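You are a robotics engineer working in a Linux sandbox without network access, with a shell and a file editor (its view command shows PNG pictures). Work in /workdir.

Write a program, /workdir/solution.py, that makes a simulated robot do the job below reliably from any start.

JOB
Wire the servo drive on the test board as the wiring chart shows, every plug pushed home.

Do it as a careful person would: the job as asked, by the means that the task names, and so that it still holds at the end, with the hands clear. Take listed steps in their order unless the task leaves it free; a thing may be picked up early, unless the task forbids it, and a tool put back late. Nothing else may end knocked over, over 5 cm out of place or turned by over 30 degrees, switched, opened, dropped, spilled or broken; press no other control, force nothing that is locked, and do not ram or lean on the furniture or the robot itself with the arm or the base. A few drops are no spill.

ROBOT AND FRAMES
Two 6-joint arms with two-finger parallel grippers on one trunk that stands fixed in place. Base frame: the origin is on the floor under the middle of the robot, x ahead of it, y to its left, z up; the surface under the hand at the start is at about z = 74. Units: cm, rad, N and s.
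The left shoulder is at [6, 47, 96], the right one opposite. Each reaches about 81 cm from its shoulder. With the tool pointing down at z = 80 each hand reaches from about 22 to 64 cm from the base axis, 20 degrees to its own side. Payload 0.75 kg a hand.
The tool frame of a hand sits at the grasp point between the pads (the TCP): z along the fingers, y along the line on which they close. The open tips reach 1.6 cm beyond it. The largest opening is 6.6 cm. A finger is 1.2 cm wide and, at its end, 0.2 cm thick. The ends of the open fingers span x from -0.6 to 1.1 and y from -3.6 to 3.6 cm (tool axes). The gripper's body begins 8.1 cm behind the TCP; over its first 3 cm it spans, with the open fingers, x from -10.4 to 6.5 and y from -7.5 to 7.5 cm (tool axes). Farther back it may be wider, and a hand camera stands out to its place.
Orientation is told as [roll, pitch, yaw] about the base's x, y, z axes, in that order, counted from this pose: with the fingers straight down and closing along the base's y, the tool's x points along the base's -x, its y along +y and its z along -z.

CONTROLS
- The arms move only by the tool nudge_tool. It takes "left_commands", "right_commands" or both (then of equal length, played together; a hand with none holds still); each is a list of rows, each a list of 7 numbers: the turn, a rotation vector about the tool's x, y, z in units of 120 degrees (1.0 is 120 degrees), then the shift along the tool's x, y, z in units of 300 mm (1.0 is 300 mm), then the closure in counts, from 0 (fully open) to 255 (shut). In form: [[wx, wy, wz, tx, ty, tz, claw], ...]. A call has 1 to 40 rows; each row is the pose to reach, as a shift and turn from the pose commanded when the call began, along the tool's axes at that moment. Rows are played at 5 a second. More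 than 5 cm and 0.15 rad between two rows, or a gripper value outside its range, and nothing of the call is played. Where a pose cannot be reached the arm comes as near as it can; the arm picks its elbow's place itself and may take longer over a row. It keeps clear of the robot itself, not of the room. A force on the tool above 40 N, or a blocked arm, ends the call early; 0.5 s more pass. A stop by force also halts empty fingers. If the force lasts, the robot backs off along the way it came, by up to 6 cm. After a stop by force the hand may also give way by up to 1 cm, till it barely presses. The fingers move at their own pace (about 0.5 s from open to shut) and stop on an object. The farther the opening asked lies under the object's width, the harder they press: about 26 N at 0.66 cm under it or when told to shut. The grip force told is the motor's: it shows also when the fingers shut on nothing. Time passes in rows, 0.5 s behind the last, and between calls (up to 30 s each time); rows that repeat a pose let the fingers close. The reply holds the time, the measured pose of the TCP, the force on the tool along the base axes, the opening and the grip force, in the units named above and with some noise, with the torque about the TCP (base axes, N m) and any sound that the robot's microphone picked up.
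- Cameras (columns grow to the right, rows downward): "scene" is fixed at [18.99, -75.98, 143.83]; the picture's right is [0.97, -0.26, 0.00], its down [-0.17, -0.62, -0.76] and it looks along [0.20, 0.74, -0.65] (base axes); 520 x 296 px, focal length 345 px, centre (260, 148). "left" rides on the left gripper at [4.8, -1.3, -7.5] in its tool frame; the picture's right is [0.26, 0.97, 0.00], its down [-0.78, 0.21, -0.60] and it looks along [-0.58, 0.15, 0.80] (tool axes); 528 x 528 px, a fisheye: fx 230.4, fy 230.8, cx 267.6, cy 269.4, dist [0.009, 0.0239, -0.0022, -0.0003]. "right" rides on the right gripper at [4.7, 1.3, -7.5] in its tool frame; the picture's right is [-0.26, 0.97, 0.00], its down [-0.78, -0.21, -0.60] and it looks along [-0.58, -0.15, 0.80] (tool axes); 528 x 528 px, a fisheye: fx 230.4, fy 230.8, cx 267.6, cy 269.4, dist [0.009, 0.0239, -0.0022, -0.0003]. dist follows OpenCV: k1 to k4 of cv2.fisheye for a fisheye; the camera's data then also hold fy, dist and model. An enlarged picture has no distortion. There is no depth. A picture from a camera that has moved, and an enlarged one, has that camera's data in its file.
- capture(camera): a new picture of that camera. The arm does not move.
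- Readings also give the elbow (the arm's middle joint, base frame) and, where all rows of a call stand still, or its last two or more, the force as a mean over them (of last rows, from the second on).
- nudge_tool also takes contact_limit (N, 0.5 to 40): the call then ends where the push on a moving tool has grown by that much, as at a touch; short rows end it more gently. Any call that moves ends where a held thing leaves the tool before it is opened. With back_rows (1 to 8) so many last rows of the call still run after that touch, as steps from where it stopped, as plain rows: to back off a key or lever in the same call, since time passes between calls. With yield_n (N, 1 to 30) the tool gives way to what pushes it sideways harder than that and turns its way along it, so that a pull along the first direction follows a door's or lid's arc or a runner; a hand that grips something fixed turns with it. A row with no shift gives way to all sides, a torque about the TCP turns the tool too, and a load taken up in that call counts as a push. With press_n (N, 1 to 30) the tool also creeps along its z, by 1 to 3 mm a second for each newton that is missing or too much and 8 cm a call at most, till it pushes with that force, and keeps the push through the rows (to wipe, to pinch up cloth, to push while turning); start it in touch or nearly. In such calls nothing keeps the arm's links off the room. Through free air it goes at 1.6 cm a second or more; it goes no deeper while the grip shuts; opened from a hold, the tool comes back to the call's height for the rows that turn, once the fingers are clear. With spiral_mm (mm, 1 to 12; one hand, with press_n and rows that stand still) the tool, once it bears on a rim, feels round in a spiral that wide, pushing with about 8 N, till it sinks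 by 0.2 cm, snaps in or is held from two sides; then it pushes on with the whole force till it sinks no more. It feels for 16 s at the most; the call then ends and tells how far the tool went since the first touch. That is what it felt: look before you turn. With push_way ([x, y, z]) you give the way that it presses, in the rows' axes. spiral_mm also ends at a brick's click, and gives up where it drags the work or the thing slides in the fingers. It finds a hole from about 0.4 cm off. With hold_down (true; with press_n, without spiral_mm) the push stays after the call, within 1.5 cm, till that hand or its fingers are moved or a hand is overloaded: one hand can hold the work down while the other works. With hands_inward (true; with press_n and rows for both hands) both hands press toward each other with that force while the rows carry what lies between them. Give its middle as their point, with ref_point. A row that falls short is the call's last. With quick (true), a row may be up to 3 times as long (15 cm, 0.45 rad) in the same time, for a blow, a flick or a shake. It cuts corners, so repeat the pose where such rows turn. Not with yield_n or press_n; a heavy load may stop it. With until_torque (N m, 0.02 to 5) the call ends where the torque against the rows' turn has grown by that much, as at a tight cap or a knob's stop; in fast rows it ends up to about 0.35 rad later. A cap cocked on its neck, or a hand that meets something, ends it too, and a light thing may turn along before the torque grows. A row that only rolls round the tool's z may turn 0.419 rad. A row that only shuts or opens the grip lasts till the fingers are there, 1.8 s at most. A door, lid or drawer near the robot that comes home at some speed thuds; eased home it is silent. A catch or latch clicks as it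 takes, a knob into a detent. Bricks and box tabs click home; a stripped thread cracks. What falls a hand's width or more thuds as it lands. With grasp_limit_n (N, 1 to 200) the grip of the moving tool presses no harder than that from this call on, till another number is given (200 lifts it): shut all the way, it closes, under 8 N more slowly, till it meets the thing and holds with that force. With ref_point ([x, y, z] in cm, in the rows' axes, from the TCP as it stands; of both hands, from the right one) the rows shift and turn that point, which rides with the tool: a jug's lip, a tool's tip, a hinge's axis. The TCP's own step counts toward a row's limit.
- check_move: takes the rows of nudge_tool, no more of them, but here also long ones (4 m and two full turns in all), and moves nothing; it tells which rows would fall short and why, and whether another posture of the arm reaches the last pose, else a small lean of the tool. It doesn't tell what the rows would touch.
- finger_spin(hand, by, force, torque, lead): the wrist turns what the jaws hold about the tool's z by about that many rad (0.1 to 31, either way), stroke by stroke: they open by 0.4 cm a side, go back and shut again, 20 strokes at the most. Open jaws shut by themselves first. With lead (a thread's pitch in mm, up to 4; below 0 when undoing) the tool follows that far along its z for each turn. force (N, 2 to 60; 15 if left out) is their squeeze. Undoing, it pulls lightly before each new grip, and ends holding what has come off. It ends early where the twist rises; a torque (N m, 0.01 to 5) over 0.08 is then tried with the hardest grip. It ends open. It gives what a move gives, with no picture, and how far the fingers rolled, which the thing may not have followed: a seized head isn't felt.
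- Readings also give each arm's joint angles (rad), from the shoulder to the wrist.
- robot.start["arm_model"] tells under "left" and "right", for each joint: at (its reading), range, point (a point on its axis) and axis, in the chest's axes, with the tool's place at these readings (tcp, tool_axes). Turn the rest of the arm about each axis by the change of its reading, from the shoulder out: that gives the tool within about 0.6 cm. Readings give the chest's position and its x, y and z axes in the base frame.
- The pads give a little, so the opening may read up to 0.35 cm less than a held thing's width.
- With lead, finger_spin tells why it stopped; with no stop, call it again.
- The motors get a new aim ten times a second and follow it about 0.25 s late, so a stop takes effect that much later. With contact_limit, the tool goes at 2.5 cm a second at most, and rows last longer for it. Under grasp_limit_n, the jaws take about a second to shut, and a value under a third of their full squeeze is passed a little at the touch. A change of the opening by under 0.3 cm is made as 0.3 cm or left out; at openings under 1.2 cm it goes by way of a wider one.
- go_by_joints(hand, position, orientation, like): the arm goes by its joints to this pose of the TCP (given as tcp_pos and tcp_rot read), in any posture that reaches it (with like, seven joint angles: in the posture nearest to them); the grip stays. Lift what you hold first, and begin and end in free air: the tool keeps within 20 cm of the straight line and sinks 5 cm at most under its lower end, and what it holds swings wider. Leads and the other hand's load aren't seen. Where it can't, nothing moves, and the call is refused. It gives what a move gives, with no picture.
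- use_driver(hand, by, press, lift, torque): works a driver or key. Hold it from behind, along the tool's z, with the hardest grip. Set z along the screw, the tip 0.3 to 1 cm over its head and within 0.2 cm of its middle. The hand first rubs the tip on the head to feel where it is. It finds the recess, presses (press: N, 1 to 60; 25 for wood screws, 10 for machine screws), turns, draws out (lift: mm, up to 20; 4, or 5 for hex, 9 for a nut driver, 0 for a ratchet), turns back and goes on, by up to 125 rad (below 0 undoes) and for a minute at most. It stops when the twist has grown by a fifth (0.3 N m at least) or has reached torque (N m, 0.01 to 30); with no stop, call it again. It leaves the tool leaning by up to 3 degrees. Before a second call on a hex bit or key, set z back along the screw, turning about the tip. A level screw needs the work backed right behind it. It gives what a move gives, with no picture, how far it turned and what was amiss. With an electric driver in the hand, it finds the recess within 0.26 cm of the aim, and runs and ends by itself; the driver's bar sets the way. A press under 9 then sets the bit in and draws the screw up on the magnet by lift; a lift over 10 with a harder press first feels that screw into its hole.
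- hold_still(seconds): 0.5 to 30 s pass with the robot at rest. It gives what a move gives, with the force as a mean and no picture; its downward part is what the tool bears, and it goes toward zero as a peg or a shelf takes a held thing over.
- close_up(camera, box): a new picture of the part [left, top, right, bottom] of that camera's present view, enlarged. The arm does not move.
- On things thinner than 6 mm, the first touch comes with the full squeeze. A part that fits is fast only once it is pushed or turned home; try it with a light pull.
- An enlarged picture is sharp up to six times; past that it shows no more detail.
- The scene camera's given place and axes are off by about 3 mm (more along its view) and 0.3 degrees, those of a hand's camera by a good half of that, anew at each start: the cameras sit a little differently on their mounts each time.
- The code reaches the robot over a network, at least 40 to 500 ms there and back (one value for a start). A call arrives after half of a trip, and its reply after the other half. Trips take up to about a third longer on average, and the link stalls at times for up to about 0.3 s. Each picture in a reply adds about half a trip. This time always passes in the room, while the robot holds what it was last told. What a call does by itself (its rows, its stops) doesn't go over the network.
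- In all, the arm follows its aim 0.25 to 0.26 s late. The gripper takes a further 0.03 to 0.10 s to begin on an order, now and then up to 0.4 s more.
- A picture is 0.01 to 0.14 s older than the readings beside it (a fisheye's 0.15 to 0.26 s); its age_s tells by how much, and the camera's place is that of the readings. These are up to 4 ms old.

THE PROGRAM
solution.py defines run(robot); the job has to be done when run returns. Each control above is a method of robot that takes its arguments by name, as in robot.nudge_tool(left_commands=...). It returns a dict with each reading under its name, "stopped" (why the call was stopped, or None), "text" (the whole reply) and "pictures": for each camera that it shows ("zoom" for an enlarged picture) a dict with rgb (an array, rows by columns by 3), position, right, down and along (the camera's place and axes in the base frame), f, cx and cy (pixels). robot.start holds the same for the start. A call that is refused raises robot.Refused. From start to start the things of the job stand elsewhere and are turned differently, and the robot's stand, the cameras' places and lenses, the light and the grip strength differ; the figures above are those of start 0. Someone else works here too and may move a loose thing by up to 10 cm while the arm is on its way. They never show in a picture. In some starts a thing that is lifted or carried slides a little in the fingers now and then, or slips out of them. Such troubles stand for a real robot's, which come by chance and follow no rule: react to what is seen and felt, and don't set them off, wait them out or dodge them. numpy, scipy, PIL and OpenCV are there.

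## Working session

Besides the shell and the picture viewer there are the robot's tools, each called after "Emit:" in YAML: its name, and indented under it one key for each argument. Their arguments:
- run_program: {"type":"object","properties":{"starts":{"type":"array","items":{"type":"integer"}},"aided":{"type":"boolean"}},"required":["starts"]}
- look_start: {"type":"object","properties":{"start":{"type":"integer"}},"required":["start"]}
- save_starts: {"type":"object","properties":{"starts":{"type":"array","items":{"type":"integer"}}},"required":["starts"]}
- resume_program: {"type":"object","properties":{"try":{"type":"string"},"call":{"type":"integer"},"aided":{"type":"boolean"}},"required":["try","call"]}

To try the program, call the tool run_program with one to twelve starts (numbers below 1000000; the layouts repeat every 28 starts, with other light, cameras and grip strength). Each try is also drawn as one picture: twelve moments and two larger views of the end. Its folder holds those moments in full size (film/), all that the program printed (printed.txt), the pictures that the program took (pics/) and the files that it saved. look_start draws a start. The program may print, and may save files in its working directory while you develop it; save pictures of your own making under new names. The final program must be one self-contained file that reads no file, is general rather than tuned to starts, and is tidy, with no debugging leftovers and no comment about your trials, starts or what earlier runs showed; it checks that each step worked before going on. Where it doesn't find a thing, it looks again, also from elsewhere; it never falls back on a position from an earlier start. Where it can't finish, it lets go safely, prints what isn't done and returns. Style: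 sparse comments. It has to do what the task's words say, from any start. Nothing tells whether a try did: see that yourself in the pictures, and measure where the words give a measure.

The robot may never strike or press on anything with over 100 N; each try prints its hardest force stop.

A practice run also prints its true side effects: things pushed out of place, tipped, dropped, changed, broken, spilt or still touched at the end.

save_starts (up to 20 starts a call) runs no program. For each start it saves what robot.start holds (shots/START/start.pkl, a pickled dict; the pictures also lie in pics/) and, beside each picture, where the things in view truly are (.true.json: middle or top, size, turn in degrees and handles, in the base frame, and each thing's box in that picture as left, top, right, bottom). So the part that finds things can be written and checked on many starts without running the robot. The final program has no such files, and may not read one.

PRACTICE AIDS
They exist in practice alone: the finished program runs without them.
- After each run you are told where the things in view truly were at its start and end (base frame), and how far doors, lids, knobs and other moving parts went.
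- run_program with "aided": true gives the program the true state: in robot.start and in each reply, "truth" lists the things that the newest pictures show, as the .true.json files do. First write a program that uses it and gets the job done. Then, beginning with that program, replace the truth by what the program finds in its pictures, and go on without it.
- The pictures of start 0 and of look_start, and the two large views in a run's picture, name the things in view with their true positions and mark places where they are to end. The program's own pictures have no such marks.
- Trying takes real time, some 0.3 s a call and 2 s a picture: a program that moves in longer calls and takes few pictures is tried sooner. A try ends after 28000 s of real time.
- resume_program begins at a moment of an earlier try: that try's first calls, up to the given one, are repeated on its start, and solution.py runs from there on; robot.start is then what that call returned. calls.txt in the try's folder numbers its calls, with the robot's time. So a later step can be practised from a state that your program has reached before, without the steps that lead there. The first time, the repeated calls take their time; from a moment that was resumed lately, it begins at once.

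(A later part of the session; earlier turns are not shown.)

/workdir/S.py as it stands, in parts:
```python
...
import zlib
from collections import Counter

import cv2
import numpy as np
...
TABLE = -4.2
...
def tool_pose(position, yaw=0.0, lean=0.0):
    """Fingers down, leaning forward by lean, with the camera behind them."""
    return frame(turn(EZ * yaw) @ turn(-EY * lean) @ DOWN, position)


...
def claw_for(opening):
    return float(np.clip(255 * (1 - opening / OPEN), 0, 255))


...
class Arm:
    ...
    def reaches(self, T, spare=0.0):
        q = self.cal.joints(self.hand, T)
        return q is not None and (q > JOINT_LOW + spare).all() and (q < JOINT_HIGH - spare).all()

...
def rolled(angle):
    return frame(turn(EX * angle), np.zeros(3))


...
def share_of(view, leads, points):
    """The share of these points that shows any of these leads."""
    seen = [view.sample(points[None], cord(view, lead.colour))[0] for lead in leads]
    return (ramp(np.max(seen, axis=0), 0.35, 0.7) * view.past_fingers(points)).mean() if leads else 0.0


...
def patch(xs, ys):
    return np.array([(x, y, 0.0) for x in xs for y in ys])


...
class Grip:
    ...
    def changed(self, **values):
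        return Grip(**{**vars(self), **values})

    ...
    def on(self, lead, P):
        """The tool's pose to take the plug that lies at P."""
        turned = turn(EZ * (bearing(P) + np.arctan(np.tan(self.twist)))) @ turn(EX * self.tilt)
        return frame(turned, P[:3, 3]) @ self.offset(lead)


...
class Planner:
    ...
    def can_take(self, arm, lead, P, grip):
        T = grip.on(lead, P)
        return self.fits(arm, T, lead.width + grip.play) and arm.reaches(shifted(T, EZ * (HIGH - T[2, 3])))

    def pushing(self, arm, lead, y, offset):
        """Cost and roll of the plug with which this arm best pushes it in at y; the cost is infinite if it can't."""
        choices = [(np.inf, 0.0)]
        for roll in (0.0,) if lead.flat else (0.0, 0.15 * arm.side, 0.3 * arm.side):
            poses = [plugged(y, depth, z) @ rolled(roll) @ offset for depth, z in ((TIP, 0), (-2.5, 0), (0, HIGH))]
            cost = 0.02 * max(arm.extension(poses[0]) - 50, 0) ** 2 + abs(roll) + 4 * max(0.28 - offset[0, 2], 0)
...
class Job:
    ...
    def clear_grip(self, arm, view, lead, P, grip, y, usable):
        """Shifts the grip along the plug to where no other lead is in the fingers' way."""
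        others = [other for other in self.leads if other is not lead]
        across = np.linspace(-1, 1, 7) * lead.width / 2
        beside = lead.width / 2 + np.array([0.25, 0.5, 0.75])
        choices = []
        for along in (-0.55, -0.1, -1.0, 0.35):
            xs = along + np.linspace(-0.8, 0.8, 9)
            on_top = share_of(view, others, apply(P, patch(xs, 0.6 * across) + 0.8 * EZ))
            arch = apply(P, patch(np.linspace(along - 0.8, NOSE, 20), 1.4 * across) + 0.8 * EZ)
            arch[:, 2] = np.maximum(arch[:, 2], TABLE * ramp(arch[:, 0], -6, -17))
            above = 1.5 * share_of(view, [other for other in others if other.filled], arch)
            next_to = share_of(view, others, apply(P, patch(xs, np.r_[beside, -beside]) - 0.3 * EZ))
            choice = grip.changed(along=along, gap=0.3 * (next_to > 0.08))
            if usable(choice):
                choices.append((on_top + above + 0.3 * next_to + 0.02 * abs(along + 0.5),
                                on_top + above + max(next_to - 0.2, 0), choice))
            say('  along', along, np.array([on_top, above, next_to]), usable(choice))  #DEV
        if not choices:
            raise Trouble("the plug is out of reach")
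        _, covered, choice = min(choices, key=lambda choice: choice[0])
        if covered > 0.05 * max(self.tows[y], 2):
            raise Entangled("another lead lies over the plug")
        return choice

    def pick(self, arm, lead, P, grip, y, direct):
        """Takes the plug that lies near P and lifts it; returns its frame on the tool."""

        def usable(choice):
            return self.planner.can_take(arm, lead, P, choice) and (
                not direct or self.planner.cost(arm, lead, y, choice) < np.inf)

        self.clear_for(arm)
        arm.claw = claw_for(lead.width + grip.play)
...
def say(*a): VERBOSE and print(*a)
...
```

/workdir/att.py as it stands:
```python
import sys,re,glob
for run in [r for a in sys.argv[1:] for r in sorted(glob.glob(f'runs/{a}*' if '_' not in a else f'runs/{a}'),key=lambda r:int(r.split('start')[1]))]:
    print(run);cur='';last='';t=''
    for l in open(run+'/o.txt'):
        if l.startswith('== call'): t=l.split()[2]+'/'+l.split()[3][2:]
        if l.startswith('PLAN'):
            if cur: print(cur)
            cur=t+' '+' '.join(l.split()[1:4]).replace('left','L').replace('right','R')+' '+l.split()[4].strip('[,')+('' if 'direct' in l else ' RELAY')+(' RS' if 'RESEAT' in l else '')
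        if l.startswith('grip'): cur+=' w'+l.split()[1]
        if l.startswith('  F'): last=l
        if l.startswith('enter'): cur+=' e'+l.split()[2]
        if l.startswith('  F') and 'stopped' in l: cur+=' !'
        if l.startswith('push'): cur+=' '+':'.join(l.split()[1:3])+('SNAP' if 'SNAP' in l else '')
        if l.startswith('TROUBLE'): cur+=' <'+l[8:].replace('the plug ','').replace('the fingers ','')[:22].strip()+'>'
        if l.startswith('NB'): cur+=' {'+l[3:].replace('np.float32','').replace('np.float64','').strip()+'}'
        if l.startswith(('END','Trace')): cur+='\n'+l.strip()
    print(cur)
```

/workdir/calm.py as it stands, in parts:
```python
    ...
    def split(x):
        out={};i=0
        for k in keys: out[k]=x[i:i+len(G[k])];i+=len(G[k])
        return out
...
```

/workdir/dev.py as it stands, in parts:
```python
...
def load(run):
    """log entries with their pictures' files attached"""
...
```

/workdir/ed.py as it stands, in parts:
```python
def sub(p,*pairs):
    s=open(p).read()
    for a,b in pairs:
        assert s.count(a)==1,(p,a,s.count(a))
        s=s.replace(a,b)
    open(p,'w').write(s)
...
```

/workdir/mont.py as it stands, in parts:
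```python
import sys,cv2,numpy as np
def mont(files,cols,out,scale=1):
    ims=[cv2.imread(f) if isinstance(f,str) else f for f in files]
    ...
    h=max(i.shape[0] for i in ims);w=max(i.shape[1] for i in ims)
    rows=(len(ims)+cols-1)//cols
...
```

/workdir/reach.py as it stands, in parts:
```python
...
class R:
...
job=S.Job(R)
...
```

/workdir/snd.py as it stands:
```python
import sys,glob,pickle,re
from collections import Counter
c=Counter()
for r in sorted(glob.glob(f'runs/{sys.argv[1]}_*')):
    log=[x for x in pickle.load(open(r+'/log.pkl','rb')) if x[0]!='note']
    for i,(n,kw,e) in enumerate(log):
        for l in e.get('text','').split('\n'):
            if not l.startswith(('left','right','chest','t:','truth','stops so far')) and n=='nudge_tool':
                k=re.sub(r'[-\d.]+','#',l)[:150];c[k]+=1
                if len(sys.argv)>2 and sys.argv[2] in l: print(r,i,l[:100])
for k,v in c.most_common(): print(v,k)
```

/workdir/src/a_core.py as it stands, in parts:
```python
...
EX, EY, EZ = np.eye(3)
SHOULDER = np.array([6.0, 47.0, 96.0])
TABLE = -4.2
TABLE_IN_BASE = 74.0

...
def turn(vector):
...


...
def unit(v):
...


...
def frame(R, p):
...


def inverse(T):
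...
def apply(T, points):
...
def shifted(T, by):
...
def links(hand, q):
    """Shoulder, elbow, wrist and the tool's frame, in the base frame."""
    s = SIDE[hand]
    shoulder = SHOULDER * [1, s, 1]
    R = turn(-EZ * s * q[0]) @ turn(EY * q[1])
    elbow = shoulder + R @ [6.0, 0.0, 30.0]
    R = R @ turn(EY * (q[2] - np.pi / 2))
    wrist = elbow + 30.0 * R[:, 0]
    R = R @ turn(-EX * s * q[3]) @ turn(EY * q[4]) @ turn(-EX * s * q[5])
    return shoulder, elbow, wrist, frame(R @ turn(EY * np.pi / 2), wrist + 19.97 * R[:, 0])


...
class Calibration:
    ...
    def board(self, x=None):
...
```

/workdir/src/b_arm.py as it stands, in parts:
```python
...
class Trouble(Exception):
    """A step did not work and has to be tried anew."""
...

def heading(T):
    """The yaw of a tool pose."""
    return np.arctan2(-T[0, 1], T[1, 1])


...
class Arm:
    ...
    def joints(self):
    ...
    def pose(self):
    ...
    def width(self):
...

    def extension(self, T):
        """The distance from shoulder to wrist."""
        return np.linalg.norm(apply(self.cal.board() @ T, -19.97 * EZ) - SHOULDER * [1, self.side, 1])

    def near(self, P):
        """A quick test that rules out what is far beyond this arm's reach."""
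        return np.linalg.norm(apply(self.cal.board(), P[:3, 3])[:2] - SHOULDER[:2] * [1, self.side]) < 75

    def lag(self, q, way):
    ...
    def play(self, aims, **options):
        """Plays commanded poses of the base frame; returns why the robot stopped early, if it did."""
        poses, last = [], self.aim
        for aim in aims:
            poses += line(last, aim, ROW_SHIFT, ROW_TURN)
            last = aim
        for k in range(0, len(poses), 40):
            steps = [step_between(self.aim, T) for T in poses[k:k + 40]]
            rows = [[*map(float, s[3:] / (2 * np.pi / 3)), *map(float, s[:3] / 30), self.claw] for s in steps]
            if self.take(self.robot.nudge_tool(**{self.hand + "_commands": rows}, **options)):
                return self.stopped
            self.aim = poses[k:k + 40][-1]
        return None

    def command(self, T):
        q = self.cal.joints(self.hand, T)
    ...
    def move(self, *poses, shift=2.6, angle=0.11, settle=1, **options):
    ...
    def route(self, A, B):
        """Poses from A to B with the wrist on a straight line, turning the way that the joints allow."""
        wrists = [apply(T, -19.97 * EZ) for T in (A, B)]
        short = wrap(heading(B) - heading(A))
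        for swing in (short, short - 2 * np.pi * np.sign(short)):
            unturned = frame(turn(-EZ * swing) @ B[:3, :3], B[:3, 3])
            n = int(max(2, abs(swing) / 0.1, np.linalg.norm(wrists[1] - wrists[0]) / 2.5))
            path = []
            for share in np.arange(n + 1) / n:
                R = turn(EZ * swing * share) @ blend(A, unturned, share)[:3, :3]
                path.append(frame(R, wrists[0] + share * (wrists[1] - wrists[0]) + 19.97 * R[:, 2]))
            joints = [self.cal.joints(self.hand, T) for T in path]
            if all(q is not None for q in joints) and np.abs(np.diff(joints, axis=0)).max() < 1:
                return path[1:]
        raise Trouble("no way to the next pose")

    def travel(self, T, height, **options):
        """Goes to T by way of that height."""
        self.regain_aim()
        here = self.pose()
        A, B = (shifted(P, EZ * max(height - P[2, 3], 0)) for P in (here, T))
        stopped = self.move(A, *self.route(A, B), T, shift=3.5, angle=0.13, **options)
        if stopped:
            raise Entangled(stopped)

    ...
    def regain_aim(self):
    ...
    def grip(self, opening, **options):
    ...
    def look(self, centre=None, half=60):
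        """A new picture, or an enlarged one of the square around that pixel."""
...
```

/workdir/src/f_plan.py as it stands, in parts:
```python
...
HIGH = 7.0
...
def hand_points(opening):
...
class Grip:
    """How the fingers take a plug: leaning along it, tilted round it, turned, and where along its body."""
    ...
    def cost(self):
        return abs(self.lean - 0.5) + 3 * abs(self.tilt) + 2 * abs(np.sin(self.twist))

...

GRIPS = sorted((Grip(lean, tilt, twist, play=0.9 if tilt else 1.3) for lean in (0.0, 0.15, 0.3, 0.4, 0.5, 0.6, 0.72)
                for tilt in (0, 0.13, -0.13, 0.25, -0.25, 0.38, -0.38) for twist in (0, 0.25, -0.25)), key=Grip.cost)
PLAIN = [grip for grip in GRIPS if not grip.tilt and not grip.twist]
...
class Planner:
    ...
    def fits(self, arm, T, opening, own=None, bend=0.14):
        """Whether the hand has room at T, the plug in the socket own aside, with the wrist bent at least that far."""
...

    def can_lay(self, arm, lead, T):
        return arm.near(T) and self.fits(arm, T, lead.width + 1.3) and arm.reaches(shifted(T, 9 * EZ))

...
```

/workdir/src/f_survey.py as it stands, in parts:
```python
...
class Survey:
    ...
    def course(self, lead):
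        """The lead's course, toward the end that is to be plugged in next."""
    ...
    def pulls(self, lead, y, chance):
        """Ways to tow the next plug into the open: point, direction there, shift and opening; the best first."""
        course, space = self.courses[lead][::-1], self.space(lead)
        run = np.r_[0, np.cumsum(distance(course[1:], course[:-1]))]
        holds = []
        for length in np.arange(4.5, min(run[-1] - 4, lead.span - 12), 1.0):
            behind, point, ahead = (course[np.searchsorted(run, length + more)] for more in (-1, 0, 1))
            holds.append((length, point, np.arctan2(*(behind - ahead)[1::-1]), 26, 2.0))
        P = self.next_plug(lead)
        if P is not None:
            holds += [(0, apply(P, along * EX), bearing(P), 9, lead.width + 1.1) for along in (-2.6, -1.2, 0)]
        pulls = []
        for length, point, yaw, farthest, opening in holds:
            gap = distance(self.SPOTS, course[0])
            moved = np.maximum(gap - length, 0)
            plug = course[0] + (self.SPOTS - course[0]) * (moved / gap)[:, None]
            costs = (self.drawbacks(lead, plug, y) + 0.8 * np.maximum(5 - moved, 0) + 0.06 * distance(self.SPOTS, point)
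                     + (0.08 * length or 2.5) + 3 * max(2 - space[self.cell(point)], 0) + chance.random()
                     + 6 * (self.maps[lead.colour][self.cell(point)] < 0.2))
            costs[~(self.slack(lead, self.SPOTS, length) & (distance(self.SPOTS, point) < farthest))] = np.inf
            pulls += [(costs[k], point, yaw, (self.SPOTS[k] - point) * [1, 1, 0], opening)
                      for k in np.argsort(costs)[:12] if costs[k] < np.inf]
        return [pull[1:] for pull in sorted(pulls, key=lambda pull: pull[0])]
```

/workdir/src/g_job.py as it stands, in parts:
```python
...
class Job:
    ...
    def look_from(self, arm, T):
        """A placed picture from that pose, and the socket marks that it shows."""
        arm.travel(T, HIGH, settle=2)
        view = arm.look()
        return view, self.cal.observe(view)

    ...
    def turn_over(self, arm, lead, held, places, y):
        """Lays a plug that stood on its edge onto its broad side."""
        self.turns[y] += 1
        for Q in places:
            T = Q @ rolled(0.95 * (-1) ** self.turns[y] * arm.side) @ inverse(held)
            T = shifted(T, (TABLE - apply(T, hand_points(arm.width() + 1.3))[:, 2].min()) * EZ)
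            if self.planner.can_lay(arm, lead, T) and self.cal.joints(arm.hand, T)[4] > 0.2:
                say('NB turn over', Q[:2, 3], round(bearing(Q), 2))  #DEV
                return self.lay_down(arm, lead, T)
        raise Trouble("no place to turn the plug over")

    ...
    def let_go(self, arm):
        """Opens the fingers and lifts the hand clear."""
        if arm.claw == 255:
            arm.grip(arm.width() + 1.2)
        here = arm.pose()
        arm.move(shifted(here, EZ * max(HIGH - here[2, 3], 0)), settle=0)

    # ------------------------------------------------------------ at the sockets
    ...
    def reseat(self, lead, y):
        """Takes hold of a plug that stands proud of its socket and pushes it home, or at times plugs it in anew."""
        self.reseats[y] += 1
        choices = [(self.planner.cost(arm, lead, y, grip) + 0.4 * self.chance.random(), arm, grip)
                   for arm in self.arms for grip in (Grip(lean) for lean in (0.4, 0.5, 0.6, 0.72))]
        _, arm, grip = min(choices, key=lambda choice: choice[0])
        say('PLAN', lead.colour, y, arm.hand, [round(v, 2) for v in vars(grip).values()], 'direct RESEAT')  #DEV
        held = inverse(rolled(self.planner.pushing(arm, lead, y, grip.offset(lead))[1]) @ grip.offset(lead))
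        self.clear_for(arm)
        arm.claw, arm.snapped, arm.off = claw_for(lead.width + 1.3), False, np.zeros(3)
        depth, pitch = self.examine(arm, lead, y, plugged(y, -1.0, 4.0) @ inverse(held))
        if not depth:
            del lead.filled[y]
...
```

```bash
cd /workdir && python3 - <<'E'
from ed import *
sub('src/b_arm.py',("""    def extension(self, T):
        \"\"\"The distance from shoulder to wrist.\"\"\"
        return np.linalg.norm(apply(self.cal.board() @ T, -19.97 * EZ) - SHOULDER * [1, self.side, 1])

    def near(self, P):
        \"\"\"A quick test that rules out what is far beyond this arm's reach.\"\"\"
        return np.linalg.norm(apply(self.cal.board(), P[:3, 3])[:2] - SHOULDER[:2] * [1, self.side]) < 75
""","""    def shoulder(self):
        return apply(inverse(self.cal.board()), SHOULDER * [1, self.side, 1])

    def extension(self, T):
        \"\"\"The distance from shoulder to wrist.\"\"\"
        return np.linalg.norm(apply(T, WRIST) - self.shoulder())

    def drawn_in(self, T):
        \"\"\"T, shifted toward the shoulder if it lies at the end of the arm's reach.\"\"\"
        way = unit((self.shoulder() - apply(T, WRIST)) * [1, 1, 0])
        return shifted(T, 1.1 * way * max(self.extension(T) - 58, 0))

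    def near(self, P):
        \"\"\"A quick test that rules out what is far beyond this arm's reach.\"\"\"
        return np.linalg.norm((P[:3, 3] - self.shoulder())[:2]) < 75
"""),("wrists = [apply(T, -19.97 * EZ) for T in (A, B)]","wrists = [apply(T, WRIST) for T in (A, B)]"),
("wrists[0] + share * (wrists[1] - wrists[0]) + 19.97 * R[:, 2]","wrists[0] + share * (wrists[1] - wrists[0]) - R @ WRIST"))
sub('src/a_core.py',("SHOULDER = np.array([6.0, 47.0, 96.0])\n","SHOULDER = np.array([6.0, 47.0, 96.0])\nWRIST = -19.97 * EZ  # in the tool's frame\n"),
("    return shoulder, elbow, wrist, frame(R @ turn(EY * np.pi / 2), wrist + 19.97 * R[:, 0])","    R = R @ turn(EY * np.pi / 2)\n    return shoulder, elbow, wrist, frame(R, wrist - R @ WRIST)"))
sub('src/g_job.py',("        arm.travel(T, HIGH, settle=2)\n        view = arm.look()","        arm.travel(arm.drawn_in(T), HIGH, settle=2)\n        view = arm.look()"))
sub('src/f_plan.py',("return abs(self.lean - 0.5) + 3 * abs(self.tilt)","return abs(self.lean - 0.5) + 0.6 * (self.lean > 0.8) + 3 * abs(self.tilt)"),
("""GRIPS = sorted((Grip(lean, tilt, twist, play=0.9 if tilt else 1.3) for lean in (0.0, 0.15, 0.3, 0.4, 0.5, 0.6, 0.72)
""","""LEANS = (0.0, 0.15, 0.3, 0.4, 0.5, 0.6, 0.72, 0.84)
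GRIPS = sorted((Grip(lean, tilt, twist, play=0.9 if tilt else 1.3) for lean in LEANS
"""))
sub('src/g_job.py',("for arm in self.arms for grip in (Grip(lean) for lean in (0.4, 0.5, 0.6, 0.72))]","for arm in self.arms for grip in PLAIN if grip.lean > 0.35]"))
sub('src/f_survey.py',("""            costs[~(self.slack""","""            shoved = course[0] + self.SPOTS - point
            costs += np.maximum(np.abs(shoved[:, 1] + 2) - 36, 0) + np.maximum(-24 - shoved[:, 0], 0)
            costs[~(self.slack"""))
E
python3 build.py devlog.py; python3 reach.py | grep -E "board|LAM 0|SEN 4"; grep -h -A8 Traceback runs/024*/o.txt | grep Error | sort | uniq -c; grep -h "NB beside" runs/024*/o.txt | sort | uniq -c | sort -rn | head -20;  grep -h TROUBLE runs/024*/o.txt | sort | uniq -c
```

```text
board 57 -1.5
  SEN 4.6 [ 1.04  0.72 56.41   inf  0.   70.43] examine 58.1
  LAM 0.0 [  inf  0.   69.29  1.41  0.72 57.73] examine 59.3
board 57 -6.5
  SEN 4.6 [  inf  0.   69.58  1.3   0.72 57.35] examine 59.0
  LAM 0.0 [  inf  0.   72.88  0.52  0.72 53.87] examine 55.6
board 57 3.5
  SEN 4.6 [ 0.36  0.72 52.62   inf  0.   74.07] examine 54.4
  LAM 0.0 [ 0.98  0.72 56.16   inf  0.   70.71] examine 57.8
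board 57.5 0
  SEN 4.6 [ 0.84  0.72 55.58   inf  0.   71.85] examine 57.3
  LAM 0.0 [ 2.29  0.84 58.21  2.29  0.84 58.21] examine 60.8
board 62 -1.5
  SEN 4.6 [  inf  0.   69.97   inf  0.   74.02] examine 61.4
  LAM 0.0 [  inf  0.   72.94   inf  0.   70.98] examine 62.6
board 52 13.5
  SEN 4.6 [ 0.    0.5  44.83   inf  0.   78.86] examine 44.0
  LAM 0.0 [ 0.    0.5  47.96   inf  0.   75.1 ] examine 47.1
board 42 -1.5
  SEN 4.6 [ 0.    0.5  50.16  0.56  0.72 54.12] examine 49.8
  LAM 0.0 [ 0.34  0.6  53.46  0.05  0.5  51.59] examine 51.2
      2 NB beside yellow 98
      2 NB beside yellow 241
      2 NB beside yellow 210
      2 NB beside black 129
      1 NB beside yellow 80
      1 NB beside yellow 51
      1 NB beside yellow 40
      1 NB beside yellow 35
      1 NB beside yellow 26
      1 NB beside red 64
      1 NB beside red 33
      1 NB beside green 43
      1 NB beside green 41
      1 NB beside blue 63
      1 NB beside blue 57
      1 NB beside blue 53
      1 NB beside blue 43
      1 NB beside black 93
      1 NB beside black 36
      1 NB beside black 27
      1 TROUBLE a row fell short 
      4 TROUBLE another lead has come up with the plug 
     11 TROUBLE another lead lies over the plug 
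    136 TROUBLE can't multiply sequence by non-int of type 'numpy.bool' 
     90 TROUBLE no way to the next pose 
      1 TROUBLE the fingers came down on something 
      1 TROUBLE the fingers did not close on the plug alone 
      1 TROUBLE the plug has slipped out 
      3 TROUBLE the plug is not where it was seen 
```

```bash
cd /workdir && for s in runs/024*; do python3 att.py ${s#runs/} | grep -E "runs|has come|beside|fell short|lies" | cut -c1-170 | sed 's/<can.t mul.*//' ; done; cat pic.py
```

```text
runs/024_start15
755/1109 yellow 20.87 L 0.15 <another lead lies over>
790/1182 yellow 20.87 L 0.5 <another lead lies over>
runs/024_start16
367/490 black 9.2 L 0.5 w2.1 {beside yellow 40} e0.31 18:0.99SNAP 
713/959 yellow 20.87 L 0.4 w1.5 {beside black 129} {beside black 129} <another lead has come>
762/1042 yellow 20.87 L 0.5 w1.5 {beside red 33} e0.38 15:0.9SNAP 
runs/024_start18
666/948 yellow 20.87 L 0.5 w1.49 {beside red 64} e0.33 24:0.94SNAP 
1029/1443 yellow 4.6 R 0.72 <another lead lies over>
runs/024_start19
378/515 black 9.2 L 0.5 <another lead lies over>
415/585 black 9.2 L 0.4 w2.12 {beside blue 53} e0.43 ! 27:0.9SNAP 
903/1297 yellow 20.87 L 0.3 <another lead lies over>
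runs/024_start20
704/898 blue -19.12 R 0.5 w1.47 {beside yellow 80} {draw -33 0} e0.39 18:1.08SNAP 
runs/024_start21
700/940 yellow 20.87 L 0.5 <another lead lies over>
737/1011 yellow 20.87 L 0.5 <another lead lies over>
772/1078 yellow 20.87 L 0.5 w1.5 {beside black 141} {beside black 36} e0.31 18:0.93SNAP 
runs/024_start22
runs/024_start23
358/571 black 9.2 L 0.5 w2.2 {beside yellow 98} {beside yellow 98} <another lead has come>
407/677 black 9.2 L 0.5 w2.09 {beside yellow 210} {beside yellow 210} <another lead has come>
454/778 black 9.2 L 0.3 w2.09 {beside yellow 241} {beside yellow 241} <another lead has come>
841/1418 yellow 20.87 L 0.5 <another lead lies over>
878/1499 yellow 20.87 L 0.5 w1.29 {beside blue 43} {turn over [-12.  13.] 1.57} <a row fell short>
runs/024_start24
379/511 black 9.2 L 0.6 w2.11 {beside yellow 26} e0.34 15:1.01SNAP 
1003/1322 yellow 4.6 R 0.6 w1.5 {beside green 41} e0.36 18:1.01SNAP 
runs/024_start25
769/1022 yellow 20.87 R 0.6 RELAY <another lead lies over>
806/1089 yellow 20.87 L 0.4 w1.49 {beside green 43} e0.36 21:0.89SNAP 
runs/024_start26
358/591 black 9.2 L 0.5 w2.11 {beside yellow 51} e0.36 18:1.05SNAP 
712/1180 yellow 20.87 L 0.5 <another lead lies over>
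749/1265 yellow 20.87 L 0.5 w1.48 {beside black 93} {beside black 27} e0.34 18:0.95SNAP 
runs/024_start27
27/68 black 25.87 L 0.5 w2.09 {beside blue 57} e0.35 18:1.09SNAP 
361/513 black 9.2 L 0.5 w2.09 {beside yellow 35} e0.32 18:0.96SNAP 
1002/1388 yellow 4.6 L 0.5 <another lead lies over>
1039/1461 yellow 4.6 L 0.5 w1.48 {beside blue 63} e0.39 15:0.94SNAP 
import sys
from dev import *
# pic.py cols scale run:call ...   first picture at or after that call
cache={};ims=[]
for a in sys.argv[3:]:
    r,c=a.split(':');r='runs/'+r.replace('s','_start')
    log=cache.setdefault(r,None) or [x for x in load(r) if x[0]!='note'];cache[r]=log
    i,f=[(i,p['file']) for i,(n,kw,e) in enumerate(log) if i>=int(c) for p in e.get('pictures',{}).values()][0]
    im=cv2.imread(f);cv2.putText(im,f"{r[9:]} {i}",(3,20),0,0.7,(0,255,255),2);ims.append(im)
mont(ims,int(sys.argv[1]),'v/a.png',float(sys.argv[2]))
```

```bash
cd /workdir && python3 - <<'E'
from dev import *
for r,a in (('024_start16',713),('024_start23',358),('024_start23',407),('024_start23',454),('024_start21',772),('024_start23',878)):
    log=[x for x in pickle.load(open(f'runs/{r}/log.pkl','rb')) if x[0]!='note']
    print(r,[i for i in range(a,a+26) if log[i][0]=='capture'])
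E
```

```text
024_start16 [716, 718, 721, 723, 725, 729, 731, 733]
024_start23 [361, 363, 366, 368, 370, 374, 376, 378]
024_start23 [409, 411, 413, 415, 417, 421, 423, 425]
024_start23 [456, 458, 460, 462, 464, 468, 470, 472]
024_start21 [774, 776, 778, 780, 782, 786, 788, 790, 793]
024_start23 [880, 882, 884, 886, 888, 892, 894]
```

```bash
cd /workdir && python3 pic.py 4 0.7 024s16:725 024s16:733 024s23:370 024s23:378 024s23:417 024s23:425 024s23:464 024s23:472 024s21:782 024s21:790 024s23:888 024s23:894
```

```text
(no output)
```

View /workdir/v/a.png

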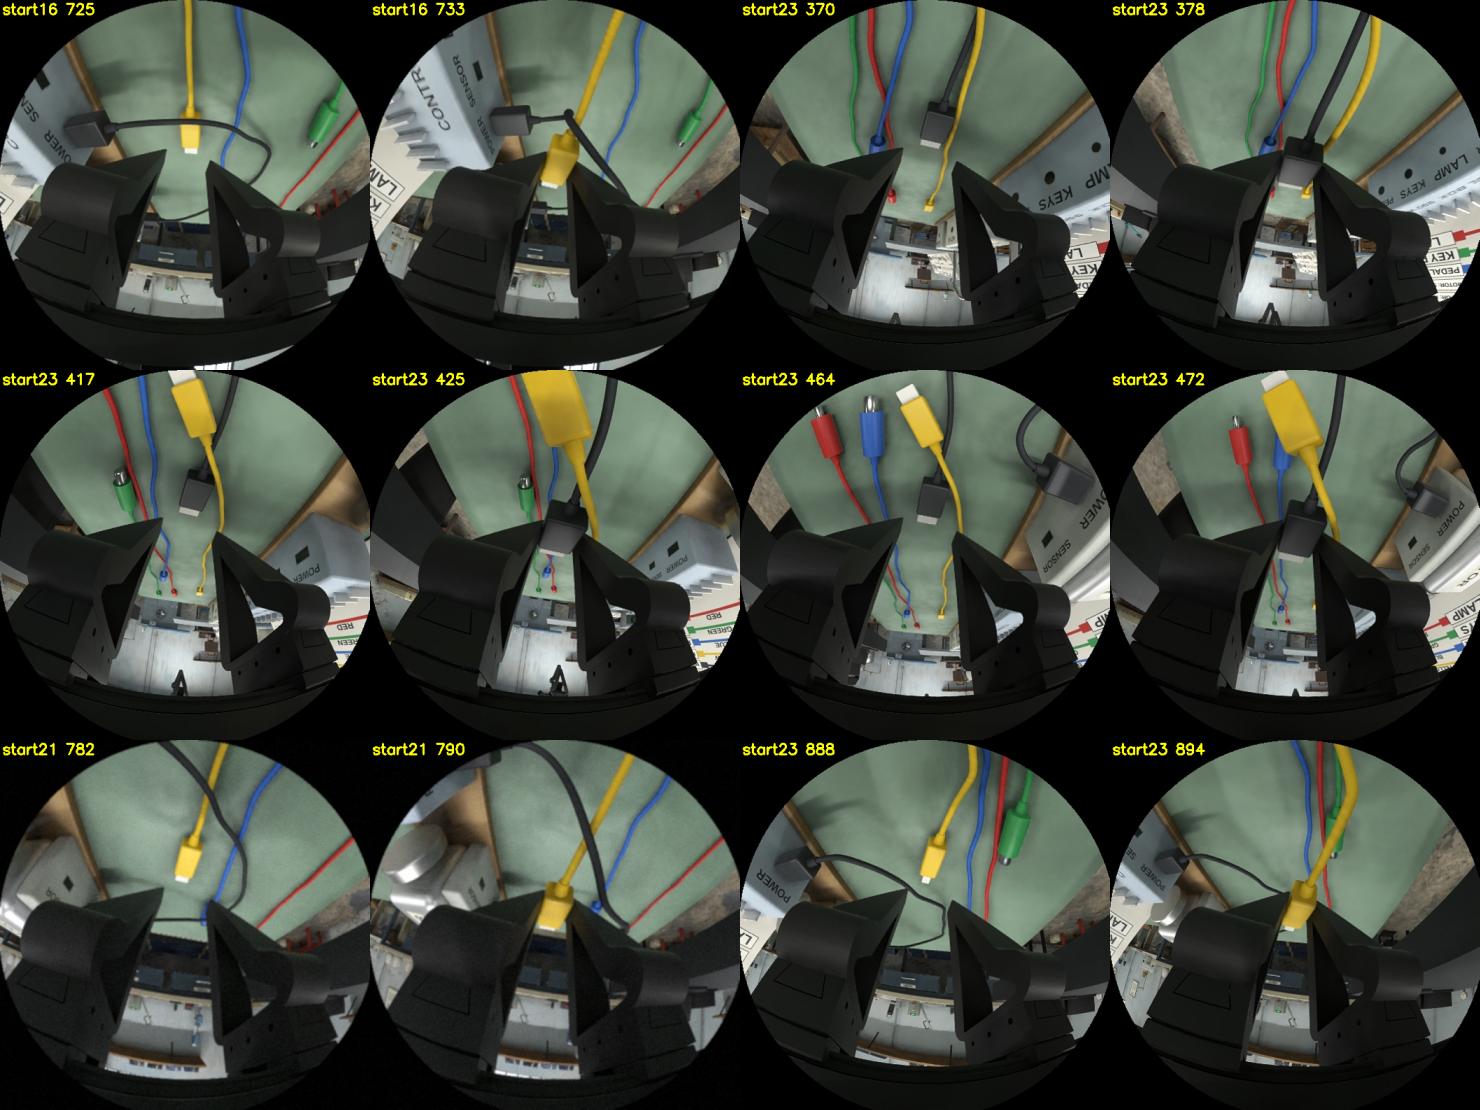

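```bash
cd /workdir && awk '/== call 358/,/== call 5[2-9][0-9]/' runs/024_start23/o.txt | grep -E "along|PLAN|down|grip|TROUBLE" | cut -c1-150 | head -60; awk '/== call 878/,/END/' runs/024_start23/o.txt | cut -c1-170; python3 snd.py 024 "out of reach" | head; python3 - <<'E'
import pickle
log=[x for x in pickle.load(open('runs/024_start23/log.pkl','rb')) if x[0]!='note']
for n,kw,e in log:
    if 'out of reach' in e.get('text',''): print('\n'.join(l for l in e['text'].split('\n') if not l.startswith(('truth','right')))[:1500])
E
```

```text
PLAN black 9.2 left [0.5, 0, 0, -0.55, 1.3, 0.0] direct
  along -0.55 [0.  0.  0.3] True
  along -0.1 [0.   0.   0.28] True
  along -1.0 [0.   0.   0.29] True
  along 0.35 [0.   0.   0.29] True
down [ 0.15 -0.05  0.13  0.    0.    0.  ] dz -0.18 [-8.72 11.56  5.2 ] None
grip 2.2 None
TROUBLE another lead has come up with the plug 
PLAN black 9.2 left [TOW direct [-11.23  16.42] -1.8 [ 3.23 16.58] end [-10.27  -5.88]
grip 0.01 None 0.5 1.006455
PLAN black 9.2 left [0.5, 0, 0, -0.55, 1.3, 0.0] direct
  along -0.55 [0.   0.   0.24] True
  along -0.1 [0.   0.   0.12] True
  along -1.0 [0.  0.  0.3] True
  along 0.35 [0.   0.   0.04] True
down [-0.09 -0.06 -0.06  0.    0.    0.  ] dz 0.1 [-6.95  7.75  7.3 ] None
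grip 2.09 None
TROUBLE another lead has come up with the plug 
PLAN black 9.2 left [TOW direct [-10.06  22.67] -1.47 [ 2.06 10.33] end [-10.67  11.12]
grip 0.25 None -0.09999999999999987 0.9076809
PLAN black 9.2 left [0.3, 0, 0, -0.55, 1.3, 0.0] direct
  along -0.55 [0.   0.   0.25] False
  along -0.1 [0.   0.   0.12] True
  along -1.0 [0.   0.   0.29] False
  along 0.35 [0.   0.   0.04] True
down [-0.01 -0.23 -0.08  0.01  0.    0.  ] dz 0.08 [-3.17  4.12 10.3 ] None
grip 2.09 None
TROUBLE another lead has come up with the plug 
PLAN black 9.2 left [TOW direct [-10.13  23.21] -1.46 [ 0.13 -8.21] end [-9.58 20.69]
grip 0.52 None 0.10000000000000009 1.0
PLAN black 9.2 left [0.5, 0, 0, -0.55, 1.3, 0.0] direct
  along -0.55 [0. 0. 0.] True
  along -0.1 [0. 0. 0.] True
  along -1.0 [0. 0. 0.] True
  along 0.35 [0. 0. 0.] True
down [-0.09  0.03 -0.05 -0.   -0.    0.01] dz 0.09 [-5.05  7.83  8.2 ] None
grip 2.09 None
TROUBLE can't multiply sequence by non-int of type 'numpy.bool' 
    self.handle(survey, arm, lead, P, grip, y, Q)
== call 878 t=1499 cpu=119 home 0
  [('yellow', 2, np.int64(0)), ('red', 2, np.int64(1)), ('green', 2, np.int64(0)), ('blue', 2, np.int64(0))] [-11.04  12.48] False
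   effort 20.87 0.0 0.0
PLAN yellow 20.87 left [0.5, 0, 0, -0.55, 1.3, 0.0] direct
close [ 0.16  0.04 -0.13 -0.    0.    0.01] [np.float32(1.32)]
  along -0.55 [0.   0.06 0.  ] True
  along -0.1 [0.   0.05 0.  ] True
  along -1.0 [0.   0.06 0.  ] True
  along 0.35 [0.   0.06 0.  ] True
down [ 0.04  0.15 -0.11 -0.   -0.    0.01] dz 0.08 [-11.48  17.78  10.1 ] None
grip 1.29 None
NB beside blue 43
NB turn over [-12.  13.] 1.57
TROUBLE a row fell short 
END t=1580 calls 916
277 stopped in row # (left hand): the force on the tool passed its limit at # N (the readings are from after the stop); the commanded pose is now the meas
136 heard: snap
102 heard: pop
15 stopped in row # (left hand): the arm was blocked; the commanded pose is now the measured one
6 stopped in row # (right hand): the force on the tool passed its limit at # N (the readings are from after the stop); the commanded pose is now the mea
2 stopped in row # (right hand): the arm was blocked; the commanded pose is now the measured one
1 heard: thud
t: 1540.6
left_tcp_pos: [19.95, -9.58, 81.6]
left_tcp_rot: [-0.485, -0.48, -1.216]
left_ft_force: [8.3, -15.0, -5.7]
left_moment: [-0.09, -0.24, 0.08]
left_gripper_width: 1.27
left_gripper_force: 32.1
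left_joint angles: [1.161, 0.75, 0.0, 1.405, 0.833, 0.721, -0.749]
left_elbow: [15.88, 24.21, 113.9]
left hand out of reach, approached as far as the arm can: row 29 (row 29: the arm would meet the robot's body; short by 1.9 cm and 0.122 rad)
left joints allow a turn about the tool's z of: [2.269, 0.0]
chest position: [0.0, 0.01, 96.0]
chest axes: [[1.0, 0.0, 0.0], [0.0, 1.0, 0.0], [0.0, 0.0, 1.0]]
stops so far: 20, the hardest at 40 N
```

```bash
cd /workdir && python3 - <<'E'
from ed import *
sub('src/b_arm.py',("""        \"\"\"Poses from A to B with the wrist on a straight line, turning the way that the joints allow.\"\"\"
""","""        \"\"\"Poses from A to B with the wrist on a straight line, turning the way that the joints allow; or None.\"\"\"
"""),("for swing in (short, short - 2 * np.pi * np.sign(short)):","for swing in (short, short - 2 * np.pi * np.sign(short)) if abs(short) > 0.7 else (short,):"),
("""        raise Trouble("no way to the next pose")

    def travel""","""        return None

    def travel"""),
("""        A, B = (shifted(P, EZ * max(height - P[2, 3], 0)) for P in (here, T))
        stopped = self.move(A, *self.route(A, B), T, shift=3.5, angle=0.13, **options)
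""","""        A, B = raised(self.pose(), height), raised(T, height)
        path = self.route(A, B)
        if path is None:
            upright = tool_pose(apply(A, WRIST) + WRIST, heading(A))
            legs = [self.route(A, raised(upright, height)), self.route(raised(upright, height), B)]
            if None in legs:
                raise Trouble("no way to the next pose")
            path = legs[0] + legs[1]
        stopped = self.move(A, *path, T, shift=3.5, angle=0.13, **options)
"""),("""        self.regain_aim()
        here = self.pose()
        A, B""","""        self.regain_aim()
        A, B"""),
("def heading(T):","""def raised(T, height):
    return shifted(T, EZ * max(height - T[2, 3], 0))


def heading(T):"""))
sub('src/g_job.py',("""        here = arm.pose()
        arm.move(shifted(here, EZ * max(HIGH - here[2, 3], 0)), settle=0)
""","""        arm.move(raised(arm.pose(), HIGH), settle=0)
"""),
("""        for Q in places:
            T = Q @ rolled(0.95 * (-1) ** self.turns[y] * arm.side) @ inverse(held)
            T = shifted(T, (TABLE - apply(T, hand_points(arm.width() + 1.3))[:, 2].min()) * EZ)
            if self.planner.can_lay(arm, lead, T) and self.cal.joints(arm.hand, T)[4] > 0.2:
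""","""        for way, Q in product((1, -1), places):
            T = Q @ rolled(0.95 * way * (-1) ** self.turns[y] * arm.side) @ inverse(held)
            T = shifted(T, (TABLE - apply(T, hand_points(arm.width() + 1.3))[:, 2].min()) * EZ)
            if self.planner.can_lay(arm, lead, T, 0.2) and arm.route(arm.pose(), raised(T, HIGH)):
"""))
sub('src/f_plan.py',("""    def can_lay(self, arm, lead, T):
        return arm.near(T) and self.fits(arm, T, lead.width + 1.3) and""","""    def can_lay(self, arm, lead, T, bend=0.14):
        return arm.near(T) and self.fits(arm, T, lead.width + 1.3, bend=bend) and"""))
E
grep -h "no way" runs/02[0-3]*/o.txt | wc -l; python3 - <<'E'
import pickle,numpy as np
log=[x for x in pickle.load(open('/workdir/runs/024_start23/log.pkl','rb')) if x[0]!='note']
for i in range(886,900):
    n,kw,e=log[i];print(i,n,e.get('left_joint angles'),e.get('left_gripper_width'),[(t['centre'],t['yaw'],t['tilt']) for t in e.get('truth') or [] if t['name']=='yellow plug'][:1])
E
grep -h -B1 "NB turn over" runs/02[0-4]*/o.txt | grep grip | sort | uniq -c; for c in black yellow; do python3 att.py 023 024 | grep " $c " | grep -v " RS" | grep -o " w[0-9.]*" | sort | uniq -c | tr '\n' ' '; echo; done
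```

```text
0
886 capture None None [([36.3, 11.3, 74.8], -45.0, 90)]
887 nudge_tool [1.023, 0.81, 0.0, 1.25, -0.337, 1.422, 2.356] 2.87 [([36.3, 11.3, 74.8], -45.0, 90)]
888 capture None None [([36.3, 11.3, 74.8], -45.0, 90)]
889 nudge_tool [1.023, 0.901, 0.0, 1.25, -0.346, 1.342, 2.393] 2.95 [([36.3, 11.3, 74.8], -45.0, 90)]
890 nudge_tool [1.023, 0.902, 0.0, 1.248, -0.346, 1.342, 2.393] 1.29 [([36.0, 11.3, 74.8], -99.0, 89)]
891 nudge_tool [1.058, 0.84, 0.0, 1.133, -0.325, 1.513, 2.367] 1.27 [([35.3, 8.9, 81.2], -76.0, 89)]
892 capture None None [([35.3, 8.9, 81.2], -76.0, 89)]
893 nudge_tool [1.093, 0.763, 0.0, 1.248, -0.311, 1.487, 2.41] 1.27 [([32.8, 9.5, 82.1], -81.0, 89)]
894 capture None None [([32.8, 9.5, 82.1], -80.0, 89)]
895 nudge_tool [1.161, 0.75, 0.0, 1.405, 0.833, 0.721, -0.749] 1.27 [([19.1, -9.9, 80.1], -175.0, 89)]
896 go_by_joints [1.159, 0.75, 0.0, 1.405, 0.817, 0.728, -0.726] 1.27 [([19.2, -9.7, 80.0], -177.0, 88)]
897 nudge_tool [1.025, 0.846, 0.0, 1.244, -0.34, 1.396, 2.374] 1.27 [([36.0, 11.1, 77.8], -80.0, 89)]
898 nudge_tool [1.021, 0.902, 0.0, 1.246, -0.346, 1.344, 2.391] 1.27 [([36.1, 11.3, 74.9], -82.0, 89)]
899 nudge_tool [1.021, 0.902, 0.0, 1.246, -0.346, 1.344, 2.396] 2.59 [([36.1, 11.2, 75.2], -52.0, 83)]
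     16  w       2  w0.0       1  w0.01       1  w0.22       1  w0.24       1  w0.25       3  w0.29       1  w0.52       1  w1.48       2  w1.5       2  w2.06       1  w2.07       7  w2.08      14  w2.09       9  w2.1       7  w2.11       4  w2.12       1  w2.13       2  w2.14       1  w2.16       1  w2.2       1  w2.27       1  w2.28       1  w2.3 
      2  w       1  w0.18       4  w0.2       1  w0.21       1  w0.23       5  w0.24       1  w0.25       1  w0.26       2  w0.27       1  w0.29       1  w0.32       1  w1.29       1  w1.46       1  w1.47      14  w1.48      11  w1.49      12  w1.5       2  w1.51       2  w1.52       1  w1.57       1  w1.71       3  w2.09       1  w2.1       2  w2.11       1  w2.2 
```

```bash
cd /workdir && python3 - <<'E'
from ed import *
sub('src/b_arm.py',("the way that the joints allow; or None.","the way that the joints allow."),
(" if abs(short) > 0.7 else (short,):",":"),
("""        return None

    def travel""","""        raise Trouble("no way to the next pose")

    def travel"""),
("""        path = self.route(A, B)
        if path is None:
            upright = tool_pose(apply(A, WRIST) + WRIST, heading(A))
            legs = [self.route(A, raised(upright, height)), self.route(raised(upright, height), B)]
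            if None in legs:
                raise Trouble("no way to the next pose")
            path = legs[0] + legs[1]
        stopped = self.move(A, *path, T,""","""        stopped = self.move(A, *self.route(A, B), T,"""))
sub('src/g_job.py',("and arm.route(arm.pose(), raised(T, HIGH)):","and np.abs(self.cal.joints(arm.hand, T) - arm.joints()).max() < 2.5:"))
sub('src/f_plan.py',("arm.reaches(shifted(T, EZ * (HIGH - T[2, 3])))","arm.reaches(raised(T, HIGH))"))
sub('src/a_core.py',("from collections import Counter\n","from collections import Counter\nfrom itertools import product\n"))
sub('src/g_job.py',("""            next_to = share_of(view, others, apply(P, patch(xs, np.r_[beside, -beside]) - 0.3 * EZ))
            choice = grip.changed(along=along, gap=0.3 * (next_to > 0.08))
""","""            next_to = share_of(view, others, apply(P, patch(xs - 0.3, np.r_[beside, -beside]) - 0.3 * EZ))
            choice = grip.changed(along=along, gap=0.35 * (next_to > 0.04))
"""),
("""    def pick(self, arm, lead, P, grip, y, direct):""","""    def make_room(self, arm, view, lead, P, grip):
        \"\"\"Slides the plug away from a cord that lies beside it, holding it above that cord; returns the shift.\"\"\"
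        others = [other for other in self.leads if other is not lead]

        def taken(side, out):
            strip = patch(np.linspace(-1.6, 0.6, 12), side * (lead.width / 2 + np.arange(0.2, out, 0.2)))
            return share_of(view, others, apply(P, strip - 0.4 * EZ))

        side = max((1, -1), key=lambda side: taken(side, 0.9))
        T, shift = grip.changed(gap=0.55).on(lead, P), -1.3 * side * P[:3, 1]
        say('  room', np.array([taken(side, 0.9), taken(-side, 2.1)]))  #DEV
        if taken(side, 0.9) < 0.12 or taken(-side, 2.1) > 0.04 or not self.planner.can_take(arm, lead, shifted(P, shift), grip):
            return np.zeros(3)
        say('NB room')  #DEV
        arm.move(shifted(T, 2.5 * EZ), T, shift=1.5)
        arm.grip(0)
        arm.move(shifted(T, shift + 0.1 * EZ), shift=0.7)
        arm.grip(lead.width + grip.play)
        return shift

    def pick(self, arm, lead, P, grip, y, direct, first=True):"""),
("""        T = grip.on(lead, P)
        arm.claw = claw_for(lead.width + grip.play)
        arm.move(shifted(T, 2.5 * EZ), T, shift=1.5)
""","""        T = grip.on(lead, P)
        arm.claw = claw_for(lead.width + grip.play)
        if first and grip.gap:
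            shift = self.make_room(arm, view, lead, P, grip)
            if shift.any():
                return self.pick(arm, lead, shifted(P, shift), grip.changed(gap=0.0), y, direct, False)
        arm.move(shifted(T, 2.5 * EZ), T, shift=1.5)
"""))
E
python3 build.py devlog.py; python3 -c "import S"; awk 'length>125' S.py | grep -v "#DEV" | cut -c1-80
```

```text
    usable = inside & view.past_fingers(area) & (np.linalg.norm(area - view.T[:3
        if taken(side, 0.9) < 0.12 or taken(-side, 2.1) > 0.04 or not self.plann
```

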